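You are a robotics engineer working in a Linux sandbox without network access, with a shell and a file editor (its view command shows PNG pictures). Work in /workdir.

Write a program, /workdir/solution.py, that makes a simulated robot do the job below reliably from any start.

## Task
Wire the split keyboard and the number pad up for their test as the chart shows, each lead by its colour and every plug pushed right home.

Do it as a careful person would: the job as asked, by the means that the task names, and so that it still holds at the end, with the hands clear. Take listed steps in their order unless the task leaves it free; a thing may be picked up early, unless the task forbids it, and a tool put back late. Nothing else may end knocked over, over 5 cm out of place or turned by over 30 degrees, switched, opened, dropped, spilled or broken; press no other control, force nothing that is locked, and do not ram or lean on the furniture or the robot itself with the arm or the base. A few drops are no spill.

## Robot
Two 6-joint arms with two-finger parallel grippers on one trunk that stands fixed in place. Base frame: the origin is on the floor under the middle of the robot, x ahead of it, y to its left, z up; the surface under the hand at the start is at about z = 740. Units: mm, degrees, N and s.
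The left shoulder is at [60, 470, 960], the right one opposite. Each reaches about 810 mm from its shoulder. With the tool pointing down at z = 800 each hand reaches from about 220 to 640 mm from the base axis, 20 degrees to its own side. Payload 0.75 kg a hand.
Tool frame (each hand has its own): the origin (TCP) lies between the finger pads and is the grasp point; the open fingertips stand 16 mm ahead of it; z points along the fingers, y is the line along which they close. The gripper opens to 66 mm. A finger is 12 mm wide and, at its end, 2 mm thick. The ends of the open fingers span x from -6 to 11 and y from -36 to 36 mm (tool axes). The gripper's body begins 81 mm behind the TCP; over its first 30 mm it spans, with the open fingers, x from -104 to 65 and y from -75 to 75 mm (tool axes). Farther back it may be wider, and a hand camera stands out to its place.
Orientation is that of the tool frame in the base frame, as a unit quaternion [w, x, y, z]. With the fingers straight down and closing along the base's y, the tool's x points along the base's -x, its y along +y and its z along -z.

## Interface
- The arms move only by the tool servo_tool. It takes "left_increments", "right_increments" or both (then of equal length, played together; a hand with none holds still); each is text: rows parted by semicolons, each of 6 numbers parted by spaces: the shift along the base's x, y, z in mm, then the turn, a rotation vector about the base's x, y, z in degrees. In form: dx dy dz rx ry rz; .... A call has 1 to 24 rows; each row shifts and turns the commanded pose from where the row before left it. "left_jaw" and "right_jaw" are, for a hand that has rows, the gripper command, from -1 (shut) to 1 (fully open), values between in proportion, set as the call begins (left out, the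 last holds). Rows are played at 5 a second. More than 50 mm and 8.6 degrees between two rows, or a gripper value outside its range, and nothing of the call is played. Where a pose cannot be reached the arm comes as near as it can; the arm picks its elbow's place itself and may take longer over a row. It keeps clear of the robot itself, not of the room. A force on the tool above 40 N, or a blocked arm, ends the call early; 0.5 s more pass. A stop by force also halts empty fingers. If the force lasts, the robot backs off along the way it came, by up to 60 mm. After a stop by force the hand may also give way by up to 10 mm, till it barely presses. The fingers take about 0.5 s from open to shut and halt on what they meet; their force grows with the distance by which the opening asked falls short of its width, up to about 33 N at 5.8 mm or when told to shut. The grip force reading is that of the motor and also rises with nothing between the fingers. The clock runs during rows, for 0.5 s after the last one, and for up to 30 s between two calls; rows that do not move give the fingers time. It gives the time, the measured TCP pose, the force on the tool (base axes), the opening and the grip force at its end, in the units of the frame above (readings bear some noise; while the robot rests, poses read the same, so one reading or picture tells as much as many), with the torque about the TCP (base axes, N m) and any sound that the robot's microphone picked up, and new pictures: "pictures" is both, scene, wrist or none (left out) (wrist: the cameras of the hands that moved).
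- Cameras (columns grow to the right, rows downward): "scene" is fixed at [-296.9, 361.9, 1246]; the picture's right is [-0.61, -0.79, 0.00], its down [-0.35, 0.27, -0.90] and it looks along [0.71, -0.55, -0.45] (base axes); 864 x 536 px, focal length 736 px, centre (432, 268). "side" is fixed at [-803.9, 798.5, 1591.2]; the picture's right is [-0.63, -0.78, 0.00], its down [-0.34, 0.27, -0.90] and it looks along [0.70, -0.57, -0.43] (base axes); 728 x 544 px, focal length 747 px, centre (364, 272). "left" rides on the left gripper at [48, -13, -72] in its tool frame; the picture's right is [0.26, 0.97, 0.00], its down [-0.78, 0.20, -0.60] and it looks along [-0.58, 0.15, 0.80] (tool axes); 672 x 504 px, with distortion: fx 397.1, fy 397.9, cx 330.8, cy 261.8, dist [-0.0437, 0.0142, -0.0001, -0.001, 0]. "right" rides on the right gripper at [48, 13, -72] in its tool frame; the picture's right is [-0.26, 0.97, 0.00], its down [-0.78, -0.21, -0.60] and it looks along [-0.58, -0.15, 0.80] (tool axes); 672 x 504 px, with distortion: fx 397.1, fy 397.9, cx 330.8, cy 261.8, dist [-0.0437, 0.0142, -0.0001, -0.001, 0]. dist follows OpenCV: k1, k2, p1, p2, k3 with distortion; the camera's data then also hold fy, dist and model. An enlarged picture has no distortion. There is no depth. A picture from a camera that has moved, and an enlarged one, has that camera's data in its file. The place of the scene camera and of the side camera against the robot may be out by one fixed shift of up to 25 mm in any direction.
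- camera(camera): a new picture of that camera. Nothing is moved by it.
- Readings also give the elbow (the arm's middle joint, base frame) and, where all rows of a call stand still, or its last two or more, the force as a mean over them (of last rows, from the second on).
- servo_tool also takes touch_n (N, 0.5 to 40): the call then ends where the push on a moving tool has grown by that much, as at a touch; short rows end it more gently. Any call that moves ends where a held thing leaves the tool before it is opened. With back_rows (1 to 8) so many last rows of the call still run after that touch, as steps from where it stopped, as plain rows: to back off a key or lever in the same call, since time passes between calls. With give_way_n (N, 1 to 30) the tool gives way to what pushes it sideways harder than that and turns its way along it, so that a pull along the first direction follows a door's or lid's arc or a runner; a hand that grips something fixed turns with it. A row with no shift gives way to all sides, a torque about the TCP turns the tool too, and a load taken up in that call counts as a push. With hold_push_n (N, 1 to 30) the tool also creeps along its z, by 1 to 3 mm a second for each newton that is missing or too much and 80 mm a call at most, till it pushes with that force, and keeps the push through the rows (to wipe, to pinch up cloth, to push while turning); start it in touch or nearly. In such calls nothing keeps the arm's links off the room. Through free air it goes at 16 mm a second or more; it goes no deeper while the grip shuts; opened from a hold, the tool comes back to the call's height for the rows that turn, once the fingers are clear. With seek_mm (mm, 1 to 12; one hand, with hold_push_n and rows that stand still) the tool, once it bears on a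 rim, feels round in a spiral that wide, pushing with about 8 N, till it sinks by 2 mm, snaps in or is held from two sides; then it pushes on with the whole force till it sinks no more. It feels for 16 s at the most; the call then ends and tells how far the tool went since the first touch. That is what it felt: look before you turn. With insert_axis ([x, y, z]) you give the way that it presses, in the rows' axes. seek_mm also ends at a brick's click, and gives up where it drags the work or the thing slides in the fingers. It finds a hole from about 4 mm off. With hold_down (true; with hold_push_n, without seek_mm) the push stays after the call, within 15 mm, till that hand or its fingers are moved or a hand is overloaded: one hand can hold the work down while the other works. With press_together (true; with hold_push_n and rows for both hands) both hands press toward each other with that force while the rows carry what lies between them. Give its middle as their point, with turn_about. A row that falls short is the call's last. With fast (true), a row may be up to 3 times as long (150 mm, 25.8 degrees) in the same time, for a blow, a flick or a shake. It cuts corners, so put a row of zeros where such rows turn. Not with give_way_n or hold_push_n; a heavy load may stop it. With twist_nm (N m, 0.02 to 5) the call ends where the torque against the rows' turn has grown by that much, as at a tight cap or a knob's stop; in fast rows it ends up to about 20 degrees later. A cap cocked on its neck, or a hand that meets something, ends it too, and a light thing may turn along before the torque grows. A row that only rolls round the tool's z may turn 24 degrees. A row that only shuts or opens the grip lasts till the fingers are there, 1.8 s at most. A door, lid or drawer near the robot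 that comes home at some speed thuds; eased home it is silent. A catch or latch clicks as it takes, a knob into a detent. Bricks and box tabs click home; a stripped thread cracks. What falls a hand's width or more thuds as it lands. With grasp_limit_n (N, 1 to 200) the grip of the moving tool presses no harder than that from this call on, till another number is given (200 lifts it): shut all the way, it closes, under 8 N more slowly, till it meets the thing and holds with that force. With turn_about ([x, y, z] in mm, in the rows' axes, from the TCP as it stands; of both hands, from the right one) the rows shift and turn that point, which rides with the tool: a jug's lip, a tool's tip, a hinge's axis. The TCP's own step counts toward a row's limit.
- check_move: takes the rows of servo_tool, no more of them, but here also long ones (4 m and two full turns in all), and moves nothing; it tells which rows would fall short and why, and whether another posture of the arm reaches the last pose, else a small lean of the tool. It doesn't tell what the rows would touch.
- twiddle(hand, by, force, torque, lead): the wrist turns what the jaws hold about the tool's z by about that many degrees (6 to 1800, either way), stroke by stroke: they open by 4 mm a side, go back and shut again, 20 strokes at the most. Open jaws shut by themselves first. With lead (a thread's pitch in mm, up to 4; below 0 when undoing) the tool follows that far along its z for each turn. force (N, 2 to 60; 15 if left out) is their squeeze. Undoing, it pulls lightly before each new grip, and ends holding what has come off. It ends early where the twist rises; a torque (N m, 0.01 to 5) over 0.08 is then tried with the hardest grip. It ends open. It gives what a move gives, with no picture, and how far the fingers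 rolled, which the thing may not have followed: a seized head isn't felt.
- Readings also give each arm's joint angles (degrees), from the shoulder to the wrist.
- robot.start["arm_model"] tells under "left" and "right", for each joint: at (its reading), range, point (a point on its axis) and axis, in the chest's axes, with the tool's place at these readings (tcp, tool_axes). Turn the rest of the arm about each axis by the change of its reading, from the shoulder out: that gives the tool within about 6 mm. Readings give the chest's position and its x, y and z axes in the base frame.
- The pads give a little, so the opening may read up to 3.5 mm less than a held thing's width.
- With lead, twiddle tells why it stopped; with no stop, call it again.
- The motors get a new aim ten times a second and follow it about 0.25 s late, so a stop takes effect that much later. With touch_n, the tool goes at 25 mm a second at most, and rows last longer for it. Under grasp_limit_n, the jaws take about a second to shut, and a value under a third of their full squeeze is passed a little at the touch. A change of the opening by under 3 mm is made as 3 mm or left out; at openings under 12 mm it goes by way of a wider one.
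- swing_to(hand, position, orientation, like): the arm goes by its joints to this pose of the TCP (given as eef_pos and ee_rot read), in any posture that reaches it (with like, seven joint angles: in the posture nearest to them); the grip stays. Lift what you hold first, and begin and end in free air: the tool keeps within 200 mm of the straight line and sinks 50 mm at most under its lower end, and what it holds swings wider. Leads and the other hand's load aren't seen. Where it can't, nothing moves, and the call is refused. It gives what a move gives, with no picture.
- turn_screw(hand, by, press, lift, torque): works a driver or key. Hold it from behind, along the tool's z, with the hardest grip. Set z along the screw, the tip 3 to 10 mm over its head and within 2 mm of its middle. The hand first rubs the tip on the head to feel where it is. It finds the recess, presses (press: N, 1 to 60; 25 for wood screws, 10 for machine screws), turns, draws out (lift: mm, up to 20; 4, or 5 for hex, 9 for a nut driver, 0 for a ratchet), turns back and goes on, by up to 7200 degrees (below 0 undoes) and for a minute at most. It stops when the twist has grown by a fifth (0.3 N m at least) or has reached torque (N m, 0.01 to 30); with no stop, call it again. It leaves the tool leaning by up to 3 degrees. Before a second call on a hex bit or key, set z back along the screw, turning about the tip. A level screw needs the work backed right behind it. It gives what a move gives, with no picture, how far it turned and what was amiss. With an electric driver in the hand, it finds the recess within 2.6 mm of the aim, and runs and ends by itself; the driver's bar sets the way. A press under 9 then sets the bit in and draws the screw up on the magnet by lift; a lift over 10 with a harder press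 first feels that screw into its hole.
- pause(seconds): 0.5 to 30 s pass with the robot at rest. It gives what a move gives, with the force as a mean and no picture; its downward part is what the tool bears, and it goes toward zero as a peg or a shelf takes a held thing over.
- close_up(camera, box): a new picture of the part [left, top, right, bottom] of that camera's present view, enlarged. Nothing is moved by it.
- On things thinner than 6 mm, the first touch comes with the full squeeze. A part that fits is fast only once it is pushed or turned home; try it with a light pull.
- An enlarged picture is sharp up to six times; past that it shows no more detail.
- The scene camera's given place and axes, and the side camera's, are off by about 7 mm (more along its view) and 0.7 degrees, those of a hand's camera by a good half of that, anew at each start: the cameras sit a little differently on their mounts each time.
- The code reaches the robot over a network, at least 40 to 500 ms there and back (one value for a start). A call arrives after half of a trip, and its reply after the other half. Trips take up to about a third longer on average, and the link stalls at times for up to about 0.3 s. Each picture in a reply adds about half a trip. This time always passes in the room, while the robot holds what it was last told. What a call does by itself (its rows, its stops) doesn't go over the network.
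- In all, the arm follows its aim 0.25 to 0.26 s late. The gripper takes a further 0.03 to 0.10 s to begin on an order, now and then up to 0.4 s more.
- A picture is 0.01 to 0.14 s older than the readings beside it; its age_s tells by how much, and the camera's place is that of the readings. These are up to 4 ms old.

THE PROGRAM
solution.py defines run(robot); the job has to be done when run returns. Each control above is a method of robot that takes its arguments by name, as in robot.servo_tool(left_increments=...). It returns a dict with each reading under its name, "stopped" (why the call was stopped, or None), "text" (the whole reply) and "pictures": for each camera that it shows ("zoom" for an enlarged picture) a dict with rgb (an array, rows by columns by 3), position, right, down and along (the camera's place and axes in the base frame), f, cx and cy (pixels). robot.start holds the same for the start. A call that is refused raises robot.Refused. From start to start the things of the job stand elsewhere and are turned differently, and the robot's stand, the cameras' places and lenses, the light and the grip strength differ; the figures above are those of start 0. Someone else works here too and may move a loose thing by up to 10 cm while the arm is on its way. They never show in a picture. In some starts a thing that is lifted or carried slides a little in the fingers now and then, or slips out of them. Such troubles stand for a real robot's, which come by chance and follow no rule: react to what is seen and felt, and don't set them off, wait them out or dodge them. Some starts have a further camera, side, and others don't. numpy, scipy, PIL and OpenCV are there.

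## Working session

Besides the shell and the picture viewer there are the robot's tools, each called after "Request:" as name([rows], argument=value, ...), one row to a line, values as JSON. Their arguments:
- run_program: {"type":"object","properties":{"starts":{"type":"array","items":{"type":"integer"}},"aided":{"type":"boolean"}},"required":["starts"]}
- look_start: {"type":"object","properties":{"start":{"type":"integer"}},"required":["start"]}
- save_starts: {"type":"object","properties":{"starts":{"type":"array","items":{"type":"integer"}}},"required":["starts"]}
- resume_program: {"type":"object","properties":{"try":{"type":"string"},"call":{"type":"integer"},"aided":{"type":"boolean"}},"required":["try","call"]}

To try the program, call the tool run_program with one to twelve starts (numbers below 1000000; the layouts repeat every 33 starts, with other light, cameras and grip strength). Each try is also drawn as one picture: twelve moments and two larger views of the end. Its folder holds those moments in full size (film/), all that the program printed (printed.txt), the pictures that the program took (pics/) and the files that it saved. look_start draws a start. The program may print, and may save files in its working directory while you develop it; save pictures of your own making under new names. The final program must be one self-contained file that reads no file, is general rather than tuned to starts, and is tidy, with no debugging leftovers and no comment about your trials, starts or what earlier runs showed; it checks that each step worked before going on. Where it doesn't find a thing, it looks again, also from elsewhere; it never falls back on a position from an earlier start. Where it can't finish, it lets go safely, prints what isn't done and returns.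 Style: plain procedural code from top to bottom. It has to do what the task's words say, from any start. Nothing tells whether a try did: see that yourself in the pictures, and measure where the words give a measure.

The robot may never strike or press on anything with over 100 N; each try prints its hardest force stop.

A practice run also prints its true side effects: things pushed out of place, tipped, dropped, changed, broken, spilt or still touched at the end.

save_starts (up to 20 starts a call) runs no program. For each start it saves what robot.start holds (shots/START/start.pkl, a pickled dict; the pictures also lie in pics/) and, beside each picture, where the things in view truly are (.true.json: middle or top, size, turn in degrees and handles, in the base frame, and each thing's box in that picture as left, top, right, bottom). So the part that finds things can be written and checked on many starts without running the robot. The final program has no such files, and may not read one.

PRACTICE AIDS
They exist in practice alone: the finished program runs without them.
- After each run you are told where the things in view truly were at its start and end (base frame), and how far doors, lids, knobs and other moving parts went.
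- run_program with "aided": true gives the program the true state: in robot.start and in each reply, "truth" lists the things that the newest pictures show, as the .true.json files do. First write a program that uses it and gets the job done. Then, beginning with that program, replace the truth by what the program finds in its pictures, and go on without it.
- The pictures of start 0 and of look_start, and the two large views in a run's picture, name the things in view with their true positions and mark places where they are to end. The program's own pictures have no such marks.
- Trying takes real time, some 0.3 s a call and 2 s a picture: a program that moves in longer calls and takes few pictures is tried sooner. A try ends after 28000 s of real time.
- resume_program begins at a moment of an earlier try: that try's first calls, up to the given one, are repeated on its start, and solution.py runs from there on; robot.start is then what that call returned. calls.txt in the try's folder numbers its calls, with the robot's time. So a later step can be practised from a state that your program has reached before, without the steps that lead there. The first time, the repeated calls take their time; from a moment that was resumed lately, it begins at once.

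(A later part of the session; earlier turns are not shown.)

```bash
cd /workdir; cat dev/job.py
```

```text
from table import *  # DEV

# ---------------------------------------------------------------- plugging in

FEEL = 4.5  # the push with which a pin feels for a mouth


def see_held(arm, plug):
    """Fits the plug in the fingers anew. Gives the enlarged view, or None if the plug isn't there."""
    if not holds(arm, plug):
        return None
    view, held = look(arm, place(arm['pose'], PINCH - (8, 0, 0)), 1.9), plug['held']
    square = frame(turn([0, np.arctan2(held[2, 0], -held[0, 0]), 0]) @ DOWN, held[:3, 3] * (1, 0, 1))
    doubt = np.r_[3, 0.6, 2, np.radians([2, 5, 1.5])]
    pose, quality = fit_plug(view, plug['kind'], plug['colour'], view['hand'] @ square, doubt)
    jot(view, 'plug', kind=plug['kind'], colour=plug['colour'], pose=pose, quality=quality, hidden=True)  # DEV
    plug['held'] = inverse(view['hand']) @ pose
    say('held', six(plug['held'], frame(DOWN)) * [-1, 1, -1, 1, 1, 1], quality)  # DEV
    return view if quality > 0.4 else None


def pin_tip(plug):
    return plug['held'] @ frame(origin=(PINS[plug['kind']][0], 0, 0))


def hand_for(plug, socket, tip):
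    """The hand's pose that holds the plug in line with a socket, its tip at this point from the mouth."""
    return mouth_of(socket) @ frame(turn([np.radians(socket['lean']), 0, 0]), tip) @ inverse(pin_tip(plug))


def tip_at(arm, plug, socket):
    """Where the tip of the held plug is, from the mouth of a socket."""
    return gap(mouth_of(socket), arm['pose'] @ pin_tip(plug))[:3]


def stand_for(arm):
    """Where a plug's tip is held, from a socket, so that the mouth shows between the fingers."""
    return np.array([-18, 0.57 * arm['mount'][1, 3], 0])


def see_both(arm, plug, socket, doubt):
    """Holds the plug before its socket and fits both anew, the face within a doubt of its depth. Tells whether both were seen."""
    for aside in (0, 4, -4):
        go(arm, hand_for(plug, socket, stand_for(arm) + (0, aside, 0)), stride=10)
        view = see_held(arm, plug)
        if view is None:
            return False
        parts = [place(view['hand'] @ plug['held'], part) for part in plug_parts(plug['kind'])]
        views = [hiding(each, parts, 0.3) for each in (view, look(arm))]
        face, found, shown = fit_face(views, socket['face'], socket['patches'], (6, 3, 1.5, 1), 0.7,
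                                      np.r_[doubt, 4, 4, np.radians([0.3] * 3)])
        for v in views: jot(v, 'face', pose=face, centres=[m['centre'] for m, _ in found])  # DEV
        say('face', six(face, socket['face']), shown, len(found), ''.join(m['name'][0] for m, _ in found), max([norm(m[2]) for m in D['misses']]), true(socket['device']))  # DEV
        if len(found) > 2 or shows_mouth(socket, found):
            socket['face'] = face
            return True
    return False


def touch_face(arm, plug, socket):
    """Touches the face with the pin, beside the mouth, and corrects its depth along the camera's line of sight."""
    sight = mouth_of(socket)[:3, 3] - (arm['pose'] @ arm['mount'])[:3, 3]
    beside = np.array([0, np.sign(stand_for(arm)[1]) * (8 + MOUTHS[plug['kind']][1] / 2), 0])
    go(arm, hand_for(plug, socket, beside + (2, 0, 0)), stride=6, free=False)
    go(arm, hand_for(plug, socket, beside + (tip_at(arm, plug, socket)[0] + 0.6, 0, 0)), push=(FEEL, 0, 0), stride=4, free=False)
    tip = tip_at(arm, plug, socket)
    say('touch', tip, tip - beside, arm['force'])  # DEV
    socket['face'] = moved(socket['face'], sight / sight[0] * tip[0])


def enter(arm, plug, socket):
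    """Feels the pin into the mouth with a light push, from one place after another. Tells whether it went in."""
    for spot in np.array([(0, 0, 0.4), (0, 0, 1.4), (0, 0, -0.6), (0, 1.1, 0.7), (0, -1.1, 0.1)]):
        settle(arm, hand_for(plug, socket, spot - (2.5, 0, 0)), (1.3, 0.6, 0.6), 3, pin_tip(plug)[:3, 3], stride=6)
        say('ready', spot, tip_at(arm, plug, socket))  # DEV
        go(arm, hand_for(plug, socket, spot + (0.7, 0, 0)), stride=3, free=False)
        drift = np.zeros(3)
        for step in range(6):
            tip = tip_at(arm, plug, socket)
            say('feel', step, tip, arm['force'])  # DEV
            if tip[0] > (1.4 if step < 3 else 0.5) or arm['snapped']:
                return True
            if step < 5:
                drift += 0.3 * np.clip(tip - spot, -2, 2) * (0, 1, 1)
                go(arm, hand_for(plug, socket, spot - drift + (0.6, 0, 0)), push=(FEEL * (tip[0] > -1.2 or step > 0), 0, 0), free=False)
    return False


def push_home(arm, plug, socket):
    """Pushes the plug in along its axis, harder and harder, rocks it if it sticks, and pushes once more when it has snapped."""
    length, force, tip = PINS[plug['kind']][0], 5, tip_at(arm, plug, socket)
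    axis = (tip - np.clip(tip, -1.2, 1.2)) * (0, 1, 1)
    rocks = [(0, 0, 0), (0, 0, 2), (0, 0, -2), (0, 2, 0), (0, -2, 0)]
    for _ in range(25):
        home, ahead = arm['snapped'], np.clip(length - 1 - tip[0], 1, 6 if force < 10 else 1)
        stopped = go(arm, hand_for(plug, socket, axis + rocks[0] + (tip[0] + ahead, 0, 0)), push=(force, 0, 0), stride=5, free=False)['stopped']
        before, tip = tip, tip_at(arm, plug, socket)
        say('push', force, rocks[0], tip, arm['snapped'], arm['force'], 'STOPPED' if stopped else '')  # DEV
        if not arm['snapped'] and (tip[0] < before[0] + 2.5 or tip[0] > length - 2):
            if force < 26 and len(rocks) == 5 and not stopped:
                force += 7
            else:
                force = max(5, force - 4 * bool(stopped))
                rocks.pop(0)
        if home or not rocks or not holds(arm, plug) or (force > 19 and tip[0] < 1.8):
            break


def insert(arm, plug, socket):
    """Brings the held plug to its socket and pushes it in. Tells whether it is in, home or not."""
    arm['snapped'] = False
    view = see_held(arm, plug)
    if view is None or is_covered(cover_on(view, plug['kind'], view['hand'] @ plug['held']), plug['grip']['behind']):
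        return False
    start, hand = arm['pose'], moved(hand_for(plug, socket, stand_for(arm)), (-12, 0, 12))
    go(arm, moved(start, (min(0, hand[0, 3] - 28 - start[0, 3]), 0, 0)), moved(hand, (-28, 0, CARRY - hand[2, 3])), hand, stride=25)
    say('carried', arm['pose'][:3, 3] - hand[:3, 3])  # DEV
    if norm(arm['pose'][:3, 3] - hand[:3, 3]) > 22 or not see_both(arm, plug, socket, 3):
        return False
    for _ in range(3):
        touch_face(arm, plug, socket)
        if not see_both(arm, plug, socket, 0.1):
            return False
        if enter(arm, plug, socket):
            push_home(arm, plug, socket)
        tip = tip_at(arm, plug, socket)
        say('TRY', plug['kind'], socket['device'], arm['side'], socket['tilt'], 'home', arm['snapped'], tip)  # DEV
        if not arm['snapped']: look(arm, place(arm['pose'], PINCH - (8, 0, 0)), 1.9); say('true', true(socket['device']), true(plug['colour'] + ' ' + plug['kind'] + ' plug'))  # DEV
        if arm['snapped'] or tip[0] > PINS[plug['kind']][0] / 2 + 1:
            return True
        inside = arm['pose']
        go(arm, hand_for(plug, socket, tip * (0, 1, 1) - (4, 0, 0)), stride=6, free=False)
        if not see_both(arm, plug, socket, 3):
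            if tip[0] > 2:  # the pin sticks, and the keyboard has come along
                go(arm, inside, stride=6, push=(8, 0, 0), free=False)
            return tip[0] > 2
    return False


def push_again(arm, socket, out):
    """Takes hold of a plug that stands out of its socket by so much, and pushes it home. Tells whether it snapped."""
    kind, hand = socket['kind'], hand_pose((0, 0, 0), 0, socket['tilt'])
    plug = {'kind': kind, 'colour': socket['colour'], 'grip': {'behind': HOLD, 'width': BODIES[kind][0]},
            'held': inverse(moved(hand, (-HOLD, 0, -1) - place(hand, PINCH)))}
    hand = hand_for(plug, socket, (PINS[kind][0] - out, 0, 0))
    settle(arm, backed(hand, 0, 20), 1.5, 2, opening=BODIES[kind][0] + 13)
    settle(arm, hand, 1, 2, stride=6)
    play(arm, [arm['aim']] * 4, 0)
    arm['snapped'] = False
    if see_held(arm, plug):
        push_home(arm, plug, socket)
    say('PUSH AGAIN', out, arm['snapped'])  # DEV
    let_go(arm, BODIES[kind][0])
    return arm['snapped']


# ---------------------------------------------------------------- the job

CHART = [('black', 'tester', 'POWER'), ('black', 'supply', 'OUT'),  # the two ends of each lead, the left one first
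         ('white', 'tester', 'MIC'), ('white', 'microphone', 'OUT'),
         ('yellow', 'number pad', 'USB'), ('yellow', 'tester', 'PAD'),
         ('blue', 'left half', 'USB'), ('blue', 'tester', 'KEYS'),
         ('red', 'right half', 'LINK'), ('red', 'left half', 'LINK')]


def working_order(job, sockets):
    """The sockets in the order to serve them in.

    A lead that is in lies over those that are not, and a plug that was carried across it would wind its lead round it.
    So the leads go in from right to left, and a right plug that lies beyond one of them is first drawn through under it.
    """
    def push(socket):
        outward = np.sign(mouth_of(socket)[1, 3] - mouth_of(mate_of(job, socket))[1, 3])
        return outward * (socket['plug']['pose'][1, 3] - mouth_of(socket)[1, 3]) if socket['plug'] else np.inf

    order = []
    for left, right in zip(sockets[::2], sockets[1::2]):
        y = mouth_of(right)[1, 3]
        last = max((mouth_of(socket)[1, 3] for socket in order if mouth_of(socket)[1, 3] < y), default=-np.inf)
        if push(right) > y - last - 15:
            left['draw'] = min(y + 15, last + 75) + LEADS[left['colour']]
        order += [left, right] if left['draw'] is not None else sorted((left, right), key=push)
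    say('ORDER', [(s['colour'], s['device'], s['draw'] and round(s['draw'])) for s in order])  # DEV
    return order


def check_socket(job, socket):
    """Looks at a socket, notes whether a plug is in it and home, and pushes on one that stands out. Tells whether it was seen."""
    seen = face_again(take_arm(job, socket['side']), socket)
    if seen is None and survey(job, socket):
        seen = face_again(job['arms'][socket['side']], socket)
    if seen is None:
        return False
    view, empty = seen
    out = None if empty else gap_at(socket, view)
    if out is None:
        socket['filled'] = socket['home'] = socket['home'] and not empty
    else:
        socket['filled'] = True
        socket['home'] = (socket['home'] and out < 2) or push_again(job['arms'][socket['side']], socket, out) or out < 1
    return True


def fetch(job, socket):
    """Finds a socket's plug, frees it if need be, and takes it up with the hand that serves the socket. Gives the plug, or None."""
    missed, swept = [], []
    for _ in range(9):
        plug = find_plug(job, socket)
        if plug is None:
            return None
        say('PLUG', plug['colour'], plug['kind'], six(plug['pose']), socket['device'], 'room', row_line(job, plug['pose'][1, 3]) - middle_of(plug['pose'])[0])  # DEV
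        grip = min((make_grip(plug, behind, socket['tilt']) for behind in (HOLD, 13, 21)), key=lambda grip: round(grip['squeeze'] / 3))
        easy = not missed and grip['squeeze'] < 14 and socket['side'] in hands_for(socket)
        if easy and can_take(job, socket['side'], plug['kind'], plug['pose'], grip):
            if pick_up(job, socket['side'], socket, grip):
                return plug
            missed.append(grip['behind'])
        elif len(missed) > 3 or not move_plug(job, socket, missed):
            sweep(job, socket, sweep_spot(job, plug, swept))
            missed.clear()
    return None


def plug_in(job, socket):
    """Sees to it that a socket has its plug home. Tells whether anything had to be done."""
    for attempt in range(4):
        if not check_socket(job, socket) or socket['home'] or attempt == 3:
            return attempt > 0
        if socket['filled']:
            continue
        arm, plug = job['arms'][socket['side']], fetch(job, socket)
        if plug is None:
            return True
        socket['filled'], socket['home'] = insert(arm, plug, socket), arm['snapped']
        if socket['filled'] or not holds(arm, plug):
            let_go(arm, plug['grip']['width'])
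        else:
            go(arm, backed(arm['pose'], 15, 0), backed(arm['pose'], 40, CARRY - arm['pose'][2, 3]), stride=15)
            put_down(arm, plug, next(free_places(job, socket), plug['pose']))
            if 'screws' in FACES[socket['device']]:
                push_to_rail(job, socket['device'])


def prepare(job):
    """Finds the devices, their sockets and the plugs. Gives the sockets that can be served, in the order to serve them in."""
    for arm in job['arms'].values():
        calibrate(arm)
    if not find_row(job):
        return []
    for device in FACES:
        if 'screws' in FACES[device]:
            push_to_rail(job, device)
        for socket in sorted(job['sockets'], key=lambda socket: socket['across']):
            if socket['device'] == device:
                survey(job, socket)
    sockets = [socket for socket in job['sockets'] if 'face' in socket and 'face' in mate_of(job, socket)]
    for stand in STANDS[4::-1]:
        overview(job, sockets, *stand)
    for socket in sorted(sockets, key=lambda socket: -max(socket['hints'], key=lambda hint: hint[0], default=(0, (0, 0)))[1][1]):
        find_plug(job, socket)
    return working_order(job, sockets)


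def wire_up(job, order):
    """Goes through the sockets, and again as long as any of them needed work: a plug may have been pulled out meanwhile."""
    for _ in range(4):
        busy = False
        for socket in order:
            if job.get('at') not in (None, (socket['colour'], socket['device'])): continue  # DEV
            job['at'] = (socket['colour'], socket['device']); checkpoint(socket['colour'] + ' ' + socket['device'], job); job['at'] = None  # DEV
            busy |= plug_in(job, socket)
            say('RESULT', socket['colour'], socket['device'], socket['home'])  # DEV
            if D['calls'] > 1500: return  # DEV
        if not busy:
            return


def run(robot):
    robot = Spy(robot)  # DEV
    job = {'arms': {side: make_arm(robot, side) for side in PARK}, 'chance': np.random.default_rng(0), 'sockets': []}
    for colour, device, label in CHART:
        kind, across = FACES[device]['sockets'][label]
        job['sockets'].append({'colour': colour, 'device': device, 'label': label, 'kind': kind, 'across': across,
                               'filled': False, 'home': False, 'plug': None, 'hints': [], 'draw': None, 'moves': 0})
    job = restore(robot) or job  # DEV
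    try:
        job['order'] = prepare(job) if 'order' not in job else job['order']  # DEV
        wire_up(job, wanted(job['order']))  # DEV-ALT wire_up(job, prepare(job))
    except robot.Refused as refusal:
        print('Stopped, as the robot refused a call:', refusal)
        for arm in job['arms'].values():
            if arm['pose'][2, 3] < CARRY + 10:
                let_go(arm, 16)
    for side, arm in job['arms'].items():
        fly(arm, hand_pose(PARK[side]), OPEN)
    for socket in job['sockets']:
        if not socket['home']:
            print('Not done: the %(colour)s lead is not in the %(label)s socket of the %(device)s.' % socket)
```

```bash
cd /workdir; cat dev/table.py
```

```text
from devices import *  # DEV

# ---------------------------------------------------------------- finding the plugs on the table

STANDS = list(itertools.product((-10, -24, 0), (460, 300, 120, -60, -240)))  # for overviews: the hand's tilt, its y from the tester's


def bench(job):
    """The corners of the table before the devices."""
    return job['places']['tester'][:2] + BENCH


def middle_of(pose):
    return place(pose, MIDDLE)


def row_line(job, y):
    """How far ahead the devices' faces stand at this place along the row."""
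    return np.min([np.where(abs(y - middle) < 76, x, job['places']['tester'][0]) for x, middle, _ in job['places'].values()], 0)


def filled_at(job):
    """Where along the row plugs are in."""
    return np.array([mouth_of(socket)[1, 3] for socket in job['sockets'] if socket['filled']])


def mate_of(job, socket):
    return next(other for other in job['sockets'] if other['colour'] == socket['colour'] and other is not socket)


def spots_near(job, view, socket, point, radius):
    """Where plugs of a socket's colour seem to lie within a radius of a point: (score, pose), the best first."""
    low, high = np.clip(point[:2] + np.outer((-1, 1), (1, 1)) * (radius + 60), *(bench(job) + [(-50, 0), (70, 50)]))
    spots = spot_plugs(view, socket['kind'], socket['colour'], np.int32(low), np.int32(high))
    return [(score, pose) for score, pose in spots if norm(middle_of(pose)[:2] - point[:2]) < radius]


def best_fit(view, colour, kinds, guesses):
    """The plug that the view bears out best, of these kinds and near one of these poses, or None."""
    doubt = np.r_[10, 10, 10, np.radians([3, 3, 10])]
    fits = [(*fit_plug(view, kind, colour, guess, doubt), kind) for kind in sorted(kinds) for guess in guesses]
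    pose, quality, kind = max(fits, key=lambda fit: fit[1])
    jot(view, 'plug', kind=kind, colour=colour, pose=pose, quality=quality)  # DEV
    say('   fit', colour, kind, six(pose), quality, sorted([round(float(f[1]), 2) for f in fits])[::-1][1:])  # DEV
    return {'colour': colour, 'kind': kind, 'pose': pose} if quality > 0.48 and abs(middle_of(pose)[2] - TABLE - 8) < 19 else None


def over(job, point, side):
    """Takes a hand, if it can the one of this side, to where its camera looks down on a point of the table. Gives its arm."""
    point = (min(point[0], row_line(job, point[1]) - 45), max(point[1], job['arms']['right']['wall'] + 100), 885)
    poses = [backed(hand_pose(point, yaw, tilt), back, 0)
             for tilt, back in ((-15, 5), (0, 15), (15, 45), (30, 90)) for yaw in (0, 45, -45)]
    if not can_reach(job['arms'][side], poses[3]):
        side = 'left' if point[1] > 0 else 'right'
    arm = take_arm(job, side)
    fly(arm, next((pose for pose in poses if can_reach(arm, pose)), poses[-3]), OPEN)
    return arm


def look_down_on(job, socket, point, radius):
    """Looks from above for a socket's plug near a point. Gives the plug, with the clutter around it, or None."""
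    arm, mate = over(job, point, socket['side']), mate_of(job, socket)
    view = look(arm)
    spots = spots_near(job, view, socket, point, radius)
    say('down on', socket['colour'], point, radius, [(round(float(s), 2), np.int32(middle_of(p)[:2] - point[:2])) for s, p in spots])  # DEV
    for score, guess in spots[:3]:
        middle = middle_of(guess)
        if mate['filled'] and norm(middle[:2] - mouth_of(mate)[:2, 3]) < 75 and abs((heading(guess) + 90) % 180 - 90) < 20:
            continue
        if not mate['filled'] and mate['plug'] and norm(middle - middle_of(mate['plug']['pose'])) < 45:
            continue
        if norm(middle[:2] - point[:2]) > 55:
            socket['hints'].append((1 + score, middle, 50))
            continue
        near, kinds = look(arm, middle, 2.5), {socket['kind'], socket['kind'] if mate['filled'] else mate['kind']}
        plug = best_fit(near, socket['colour'], kinds, (guess, guess @ frame(turn([0, 0, np.pi]), 2 * MIDDLE)))
        if plug and plug['kind'] == socket['kind']:
            return {**plug, 'clutter': clutter_around(plug, [near, view]), 'cover': cover_on(near, plug['kind'], plug['pose'])}
    return None


def overview(job, sockets, tilt, y):
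    """Looks at a part of the table from high up, and notes for these sockets where their plugs may lie."""
    centre = job['places']['tester'] + (-200, y, 0)
    arm = take_arm(job, 'left' if centre[1] > 0 else 'right')
    fly(arm, hand_pose((max(centre[0], 230), centre[1], 1000), 0, tilt), OPEN)
    view = look(arm)
    for socket in sockets:
        outward = np.sign(mouth_of(socket)[1, 3] - mouth_of(mate_of(job, socket))[1, 3])
        for score, pose in spots_near(job, view, socket, centre + (80, 0, 0), 260)[:4]:
            beyond = outward * (pose[1, 3] - mouth_of(socket)[1, 3])
            socket['hints'].append((score + np.clip(beyond + 90, -200, 0) / 400, middle_of(pose), 55))
            jot(view, 'points', points=[middle_of(pose)])  # DEV
    say('overview', tilt, y, [[(round(float(h[0]), 2), *np.int32(h[1][:2])) for h in s['hints']] for s in sockets][:1])  # DEV


def find_plug(job, socket):
    """Looks for a socket's free plug: where it was last seen, and then all over the table. Gives the plug, or None."""
    last, socket['plug'] = socket['plug'], None
    expected = (last['pose'] if last else mouth_of(socket))[1, 3] - job['places']['tester'][1]
    stands = sorted(STANDS, key=lambda stand: abs(stand[1] - expected) + 8 * abs(stand[0] + 10))
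    hints, tried = socket['hints'], []
    if last:
        hints.append((2, middle_of(last['pose']), 130))
    while not socket['plug'] and len(tried) < 12 and (hints or stands):
        hints.sort(key=lambda hint: hint[0])
        if stands and (not hints or hints[-1][0] < 0.3 + 0.02 * len(stands)):
            overview(job, [socket], *stands.pop(0))
            continue
        _, point, radius = hints.pop()
        if all(norm(point - other) > 25 for other in tried):
            tried.append(point)
            socket['plug'] = look_down_on(job, socket, point, radius)
    hints.clear()
    return socket['plug']


# ---------------------------------------------------------------- taking plugs up and laying them down
# A grip: how far behind its shoulder a plug is held, the hand's tilt, its lean to the side, whether it is turned
# about, and the room between the plug and each open finger.

HOLD = 17.0  # how far behind its shoulder a plug is best held


def clutter_points(plug):
    return place(level_frame(plug['pose']), np.c_[plug['clutter'], np.zeros(len(plug['clutter']))])


def make_grip(plug, behind, tilt, lean=0, turned=0):
    """A grip whose open fingers keep inside the clutter around the plug; 'squeeze' tells how tight that is."""
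    width = BODIES[plug['kind']][0] if behind < BODY + 5 else CORD + 1
    along, across = plug['clutter'].T
    gaps = [sign * across[(abs(along + behind) < 7) & (sign * across > width / 2 + 3 * (behind > BODY))] - width / 2 for sign in (1, -1)]
    gaps = np.array([np.sort(np.r_[each, np.full(9, 99)])[8] for each in gaps])
    left, right = np.clip(gaps - 2, 3, 6.5)
    return {'behind': behind, 'tilt': tilt, 'lean': lean, 'turned': turned, 'width': width,
            'opening': width + left + right, 'aside': (left - right) / 2,
            'squeeze': np.clip(9 - gaps, 0, 6).sum() + 16 * is_covered(plug['cover'], behind)}


def backed(hand, back, up):
    """The hand drawn back and up, square to the line along which its fingers close."""
    ahead = np.cross(hand[:3, 1], (0, 0, 1))
    return moved(hand, (up * np.cross(ahead, hand[:3, 1]) - back * ahead) / norm(ahead))


def grasp_pose(kind, pose, grip):
    """The hand's pose for a grip on a plug that lies at this pose, with the open fingertips just down on the table."""
    hand = hand_pose((0, 0, 0), heading(pose) + grip['turned'], grip['tilt'], grip['lean'])
    hand = moved(hand, place(level_frame(pose), (-grip['behind'], grip['aside'], 0)) - place(hand, PINCH))
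    lowest = place(hand, np.vstack(both_fingers(FINGER[:4], grip['opening'])))[:, 2].min()
    return backed(hand, 0, middle_of(pose)[2] - BODIES[kind][1] / 2 - lowest)


def can_take(job, side, kind, pose, grip):
    """Whether a hand can come down on a plug with this grip, clear of the devices and of the plugs that are in."""
    hand = grasp_pose(kind, pose, grip)
    x, y, z = place(hand, np.vstack(both_fingers(FINGER, grip['opening']) + [GRIPPER, CAMERA])).T
    room = row_line(job, y) - x - 5
    room -= 42 * ((abs(y[:, None] - filled_at(job)) < 24).any(1) & (z > TABLE + 15))
    return room[z < TABLE + 85].min() > 0 and all(can_reach(job['arms'][side], backed(hand, *way)) for way in ((0, 0), (15, 32), (0, 70)))


def look_close(job, arm, socket, hand):
    """Looks at a socket's plug from a pose of the hand just over it and fits it anew. Tells whether it still lies there."""
    plug = socket['plug']
    fly(arm, hand, 45)
    view = look(arm, middle_of(plug['pose']), 1.6)
    guesses = [moved(plug['pose'], middle_of(pose) - middle_of(plug['pose']))
               for _, pose in spots_near(job, view, socket, middle_of(plug['pose']), 35)[:2]]
    for farther in (0, -0.06, 0.06):
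        seen = best_fit(view, plug['colour'], {plug['kind']},
                        [moved(pose, farther * (middle_of(pose) - view['pose'][:3, 3])) for pose in guesses + [plug['pose']]])
        if seen:
            plug.update(seen)
            return True
    return False


def let_go(arm, width):
    """Eases the push off, opens the fingers just enough and takes them away upward."""
    hand = arm['pose']
    go(arm, hand, free=False)
    play(arm, [arm['aim']] * 2, width + 12)
    go(arm, backed(hand, 2, 20), backed(hand, 20, 75), stride=20)


def holds(arm, plug):
    return -4.5 < arm['width'] - plug['grip']['width'] < (0.5 if plug['grip']['behind'] < BODY else 1.5)


def draw_along(job, arm, socket):
    """Draws a lead to the left by its held plug, so that its other plug passes under the leads that are in."""
    hand, mate = arm['pose'], mate_of(job, socket)
    x = np.clip(hand[0, 3], 270, row_line(job, hand[1, 3]) - 85)
    poses = [frame(hand[:3, :3], (x, y, hand[2, 3])) for y in np.arange(socket['draw'] + 10 - socket['plug']['grip']['behind'], hand[1, 3], -15)]
    go(arm, next((pose for pose in poses if can_reach(arm, pose)), hand), stride=20)
    say('DRAW', hand[:3, 3], arm['pose'][:3, 3], socket['draw'])  # DEV
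    if mate['plug']:
        mate['plug']['pose'][1, 3] = max(mate['plug']['pose'][1, 3], arm['pose'][1, 3] - LEADS[socket['colour']])
    socket['draw'] = None


def hands_for(socket):
    """The hands that may take a socket's plug: those that reach as far as its lead is to be drawn."""
    return [side for side in PARK if socket['draw'] is None or abs(socket['draw'] - PARK[side][1]) < 450]


def pick_up(job, side, socket, grip):
    """Takes a socket's plug off the table and lifts it. Tells whether it is in the fingers."""
    arm, plug = take_arm(job, side), socket['plug']
    say('PICK', side, {k: round(float(v), 1) for k, v in grip.items()})  # DEV
    plug['grip'] = grip
    if not look_close(job, arm, socket, backed(grasp_pose(plug['kind'], plug['pose'], {**grip, 'behind': min(grip['behind'], 25)}), 15, 32)):
        return False
    hand = grasp_pose(plug['kind'], plug['pose'], grip)
    settle(arm, backed(hand, 0, 17), 1.5, 2, opening=grip['opening'])
    if norm(arm['pose'][:3, 3] - backed(hand, 0, 17)[:3, 3]) > 9:
        return False
    go(arm, backed(hand, 0, -3.5), stride=3.5, free=False)
    say('down', six(arm['pose'], hand))  # DEV
    go(arm, moved(arm['pose'], (0, 0, 0.4)), free=False)
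    play(arm, [arm['aim']] * 4, 0)
    plug['held'] = inverse(arm['pose']) @ plug['pose']
    say('gripped', arm['width'], holds(arm, plug), six(plug['held'], frame(DOWN)) * [-1, 1, -1, 1, 1, 1])  # DEV
    if not holds(arm, plug):
        let_go(arm, grip['opening'] - 10)
        return False
    along, across = plug['clutter'].T
    beside = (along > 5 - grip['behind']) & (along < PINS[plug['kind']][0]) & (abs(across) < BODIES[plug['kind']][0] / 2 + 4)
    if min(np.sum(beside & (across > 0)), np.sum(beside & (across < 0))) > 12 or len(plug['cover']) > 60:  # it lies under a lead
        back = np.r_[-along[beside], plug['cover']].max() + PINS[plug['kind']][0]
        hand = moved(hand, plug['pose'][:3, 0] * (-back, -back, 0) + (0, 0, 2))
        say('BACK OUT')  # DEV
        go(arm, hand, stride=10, free=False)
    go(arm, backed(hand, 0, CARRY - hand[2, 3] if grip['behind'] < BODY else 35), stride=20)
    if socket['draw'] is not None and holds(arm, plug):
        draw_along(job, arm, socket)
    return holds(arm, plug)


def put_down(arm, plug, pose):
    """Lays the held plug on the table, placed and turned as the pose is."""
    hand = grasp_pose(plug['kind'], pose, {**plug['grip'], 'lean': 0, 'aside': 0})
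    go(arm, moved(hand, (0, 0, arm['pose'][2, 3] - hand[2, 3])), moved(hand, (0, 0, 16)), stride=25)
    for height in (9, 4, -1, -6, -11, -16):
        if go(arm, moved(hand, (0, 0, height)), stride=3, free=False)['stopped'] or arm['pose'][2, 3] > hand[2, 3] + height + 2.5:
            break
    say('put', height, arm['pose'][:3, 3] - hand[:3, 3])  # DEV
    go(arm, moved(arm['pose'], (0, 0, 1.5)), free=False)
    let_go(arm, plug['grip']['width'])
    plug['pose'] = pose


def free_places(job, socket):
    """Places on the table where the hand that serves a socket could take its plug, the best first."""
    plug, mate, (low, high) = socket['plug'], mate_of(job, socket), bench(job)
    clutter, filled = clutter_points(plug)[::4], filled_at(job)
    grip = make_grip({**plug, 'clutter': np.zeros((0, 2)), 'cover': np.zeros(0)}, HOLD, socket['tilt'])
    old, goal, ranked = middle_of(plug['pose']), mouth_of(socket)[:3, 3] - (120, 0, 0), []
    for x, y, most in itertools.product(np.arange(280, high[0] - 50, 15), np.arange(low[1] + 120, high[1] - 50, 20), (90, 45)):
        new = frame(turn([0, 0, np.radians(np.clip(heading(plug['pose']), -most, most))]), (x, y, old[2])) @ frame(origin=-MIDDLE)
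        way, around = norm(middle_of(new) - old), place(inverse(new), clutter)
        crowd = np.sum((abs(around[:, 0] + 12) < 32) & (abs(around[:, 1]) < 24))
        crossings = np.sum((filled - y) * (filled - goal[1]) < 0) * (x > high[0] - 170)
        taut = mate['filled'] and norm(place(new, (-60, 0, 0)) - mouth_of(mate)[:3, 3] + (60, 0, 0)) > LEADS[plug['colour']] - 100
        cost = way + 0.6 * norm(middle_of(new) - goal) + 20 * np.sqrt(crowd) + (90 - most) / 2 + 150 * (crossings + taut)
        if way > 25:
            ranked.append((cost + (15 + 15 * socket['moves']) * job['chance'].random(), new))
    socket['moves'] += 1
    for _, new in sorted(ranked, key=lambda entry: entry[0])[:400]:
        away = np.sign(new[1, 3] - job['arms'][socket['side']]['pivots'][0, 1])
        if all(can_take(job, socket['side'], plug['kind'], moved(new, shift), grip) for shift in ((-15, 0, 0), (15, 30 * away, 0))):
            yield new


def move_plug(job, socket, missed):
    """Lays a socket's plug on a free place where the hand that serves the socket can take it. Tells whether any hand got at it."""
    plug, ways = socket['plug'], []
    for behind, tilt, lean, turned in itertools.product((HOLD, 9, 24, 39, 47), (20, 5, 30, -10), (0, 8, -8, 15, -15), (0, 180)):
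        grip = make_grip(plug, behind, tilt, lean, turned)
        cost = grip['squeeze'] + abs(lean) / 3 + abs(tilt - 20) / 20 + turned / 60 + abs(behind - HOLD) / 10
        cost += sum(8 * (abs(behind - other) < 10) for other in missed) + len(missed) * job['chance'].random()
        ways += [(cost + (side != socket['side']), side, grip) for side in hands_for(socket)]
    ways = (way for way in sorted(ways, key=lambda way: way[0]) if can_take(job, way[1], plug['kind'], plug['pose'], way[2]))
    ways = list(itertools.islice(ways, 12))
    for new in itertools.islice(free_places(job, socket), 60 if ways else 0):
        for _, side, grip in ways:
            if can_take(job, side, plug['kind'], new, {**grip, 'lean': 0}):
                say('MOVE to', six(new))  # DEV
                if pick_up(job, side, socket, grip):
                    put_down(job['arms'][side], plug, new)
                    missed.clear()
                else:
                    missed.append(grip['behind'])
                return True
    return False


def sweep_spot(job, plug, swept):
    """How far behind a plug to sweep its cord: the nearest place not yet tried where the fingers can get at it."""
    def cost(behind):
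        x, y, _ = place(plug['pose'], (-behind, 0, 0))
        return behind + 200 * max(x > row_line(job, y) - 3, np.any(abs(y - filled_at(job)) < 32)) + 70 * swept.count(behind)

    swept.append(min((34, 48, 62, 90, 120, 150, 180), key=cost))
    return swept[-1]


def sweep(job, socket, behind):
    """Sweeps a plug that no hand can take toward the middle of the table, with the shut fingertips set down beside its cord."""
    plug, spot = socket['plug'], place(socket['plug']['pose'], (-behind, 0, 0))
    room = row_line(job, spot[1]) - spot[0]
    way, corner, tilts, length = (-1, HEEL, (40, 32, 25), 70 - room) if room < spot[0] - 230 else (1, TOE, (-15, -25, -32), 280 - spot[0])
    others = clutter_points(plug) - middle_of(plug['pose'])
    free = np.sort(np.r_[way * others[(abs(others[:, 1]) < 22) & (way * others[:, 0] > 12), 0], np.full(9, 200)])[8] - 20
    length = max(np.clip(free, length - 24, length), 25)

    def hand_at(tilt):
        hand, (x, y, z) = hand_pose((0, 0, 0), 0, tilt), place(plug['pose'], (-behind, 0, -BODIES[plug['kind']][1] / 2))
        return moved(hand, (min(x - way * (2 + behind / 7), row_line(job, y) + 6), y, z) - place(hand, corner))

    options = [(side, tilt) for tilt in tilts for side in (('left', 'right') if spot[1] > 0 else ('right', 'left'))]
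    side, tilt = next(((side, tilt) for side, tilt in options
                       if all(can_reach(job['arms'][side], moved(hand_at(tilt), (shift * way, 0, 0))) for shift in (-8, length + 7))), options[-2])
    say('SWEEP', side, tilt, way, 'behind', behind, 'room', room, 'length', length)  # DEV
    arm = take_arm(job, side)
    look_close(job, arm, socket, moved(hand_at(tilt), middle_of(plug['pose']) - spot + (min(0, 45 * way), 0, 45)))
    hand = hand_at(tilt)
    above = moved(hand, (-17 * np.tan(np.radians(max(0, tilt - 19))), 0, 17))  # from here the fingers' edges slide down past a face
    settle(arm, moved(above, (16 * way, 0, 3)), 1.5, 2, opening=0)
    go(arm, above, stride=3.5, free=False)
    hand[0, 3] += way * max(0, way * (arm['pose'][0, 3] - above[0, 3]) - 2)
    go(arm, moved(hand, (0, 0, -1)), stride=3.5, free=False)
    say('set down', arm['pose'][:3, 3] - hand_at(tilt)[:3, 3])  # DEV
    hand[2, 3], far = arm['pose'][2, 3] + 0.5, way * (length + 0.4 * max(0, behind - 50))
    go(arm, moved(hand, (far + 4 * way, 0, 0)), stride=10, free=False)
    go(arm, moved(hand, (far, 0, 15)), moved(hand, (far, 0, 90)))
    plug['pose'] = moved(plug['pose'], (way * length * 34 / behind, 0, 0))
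```

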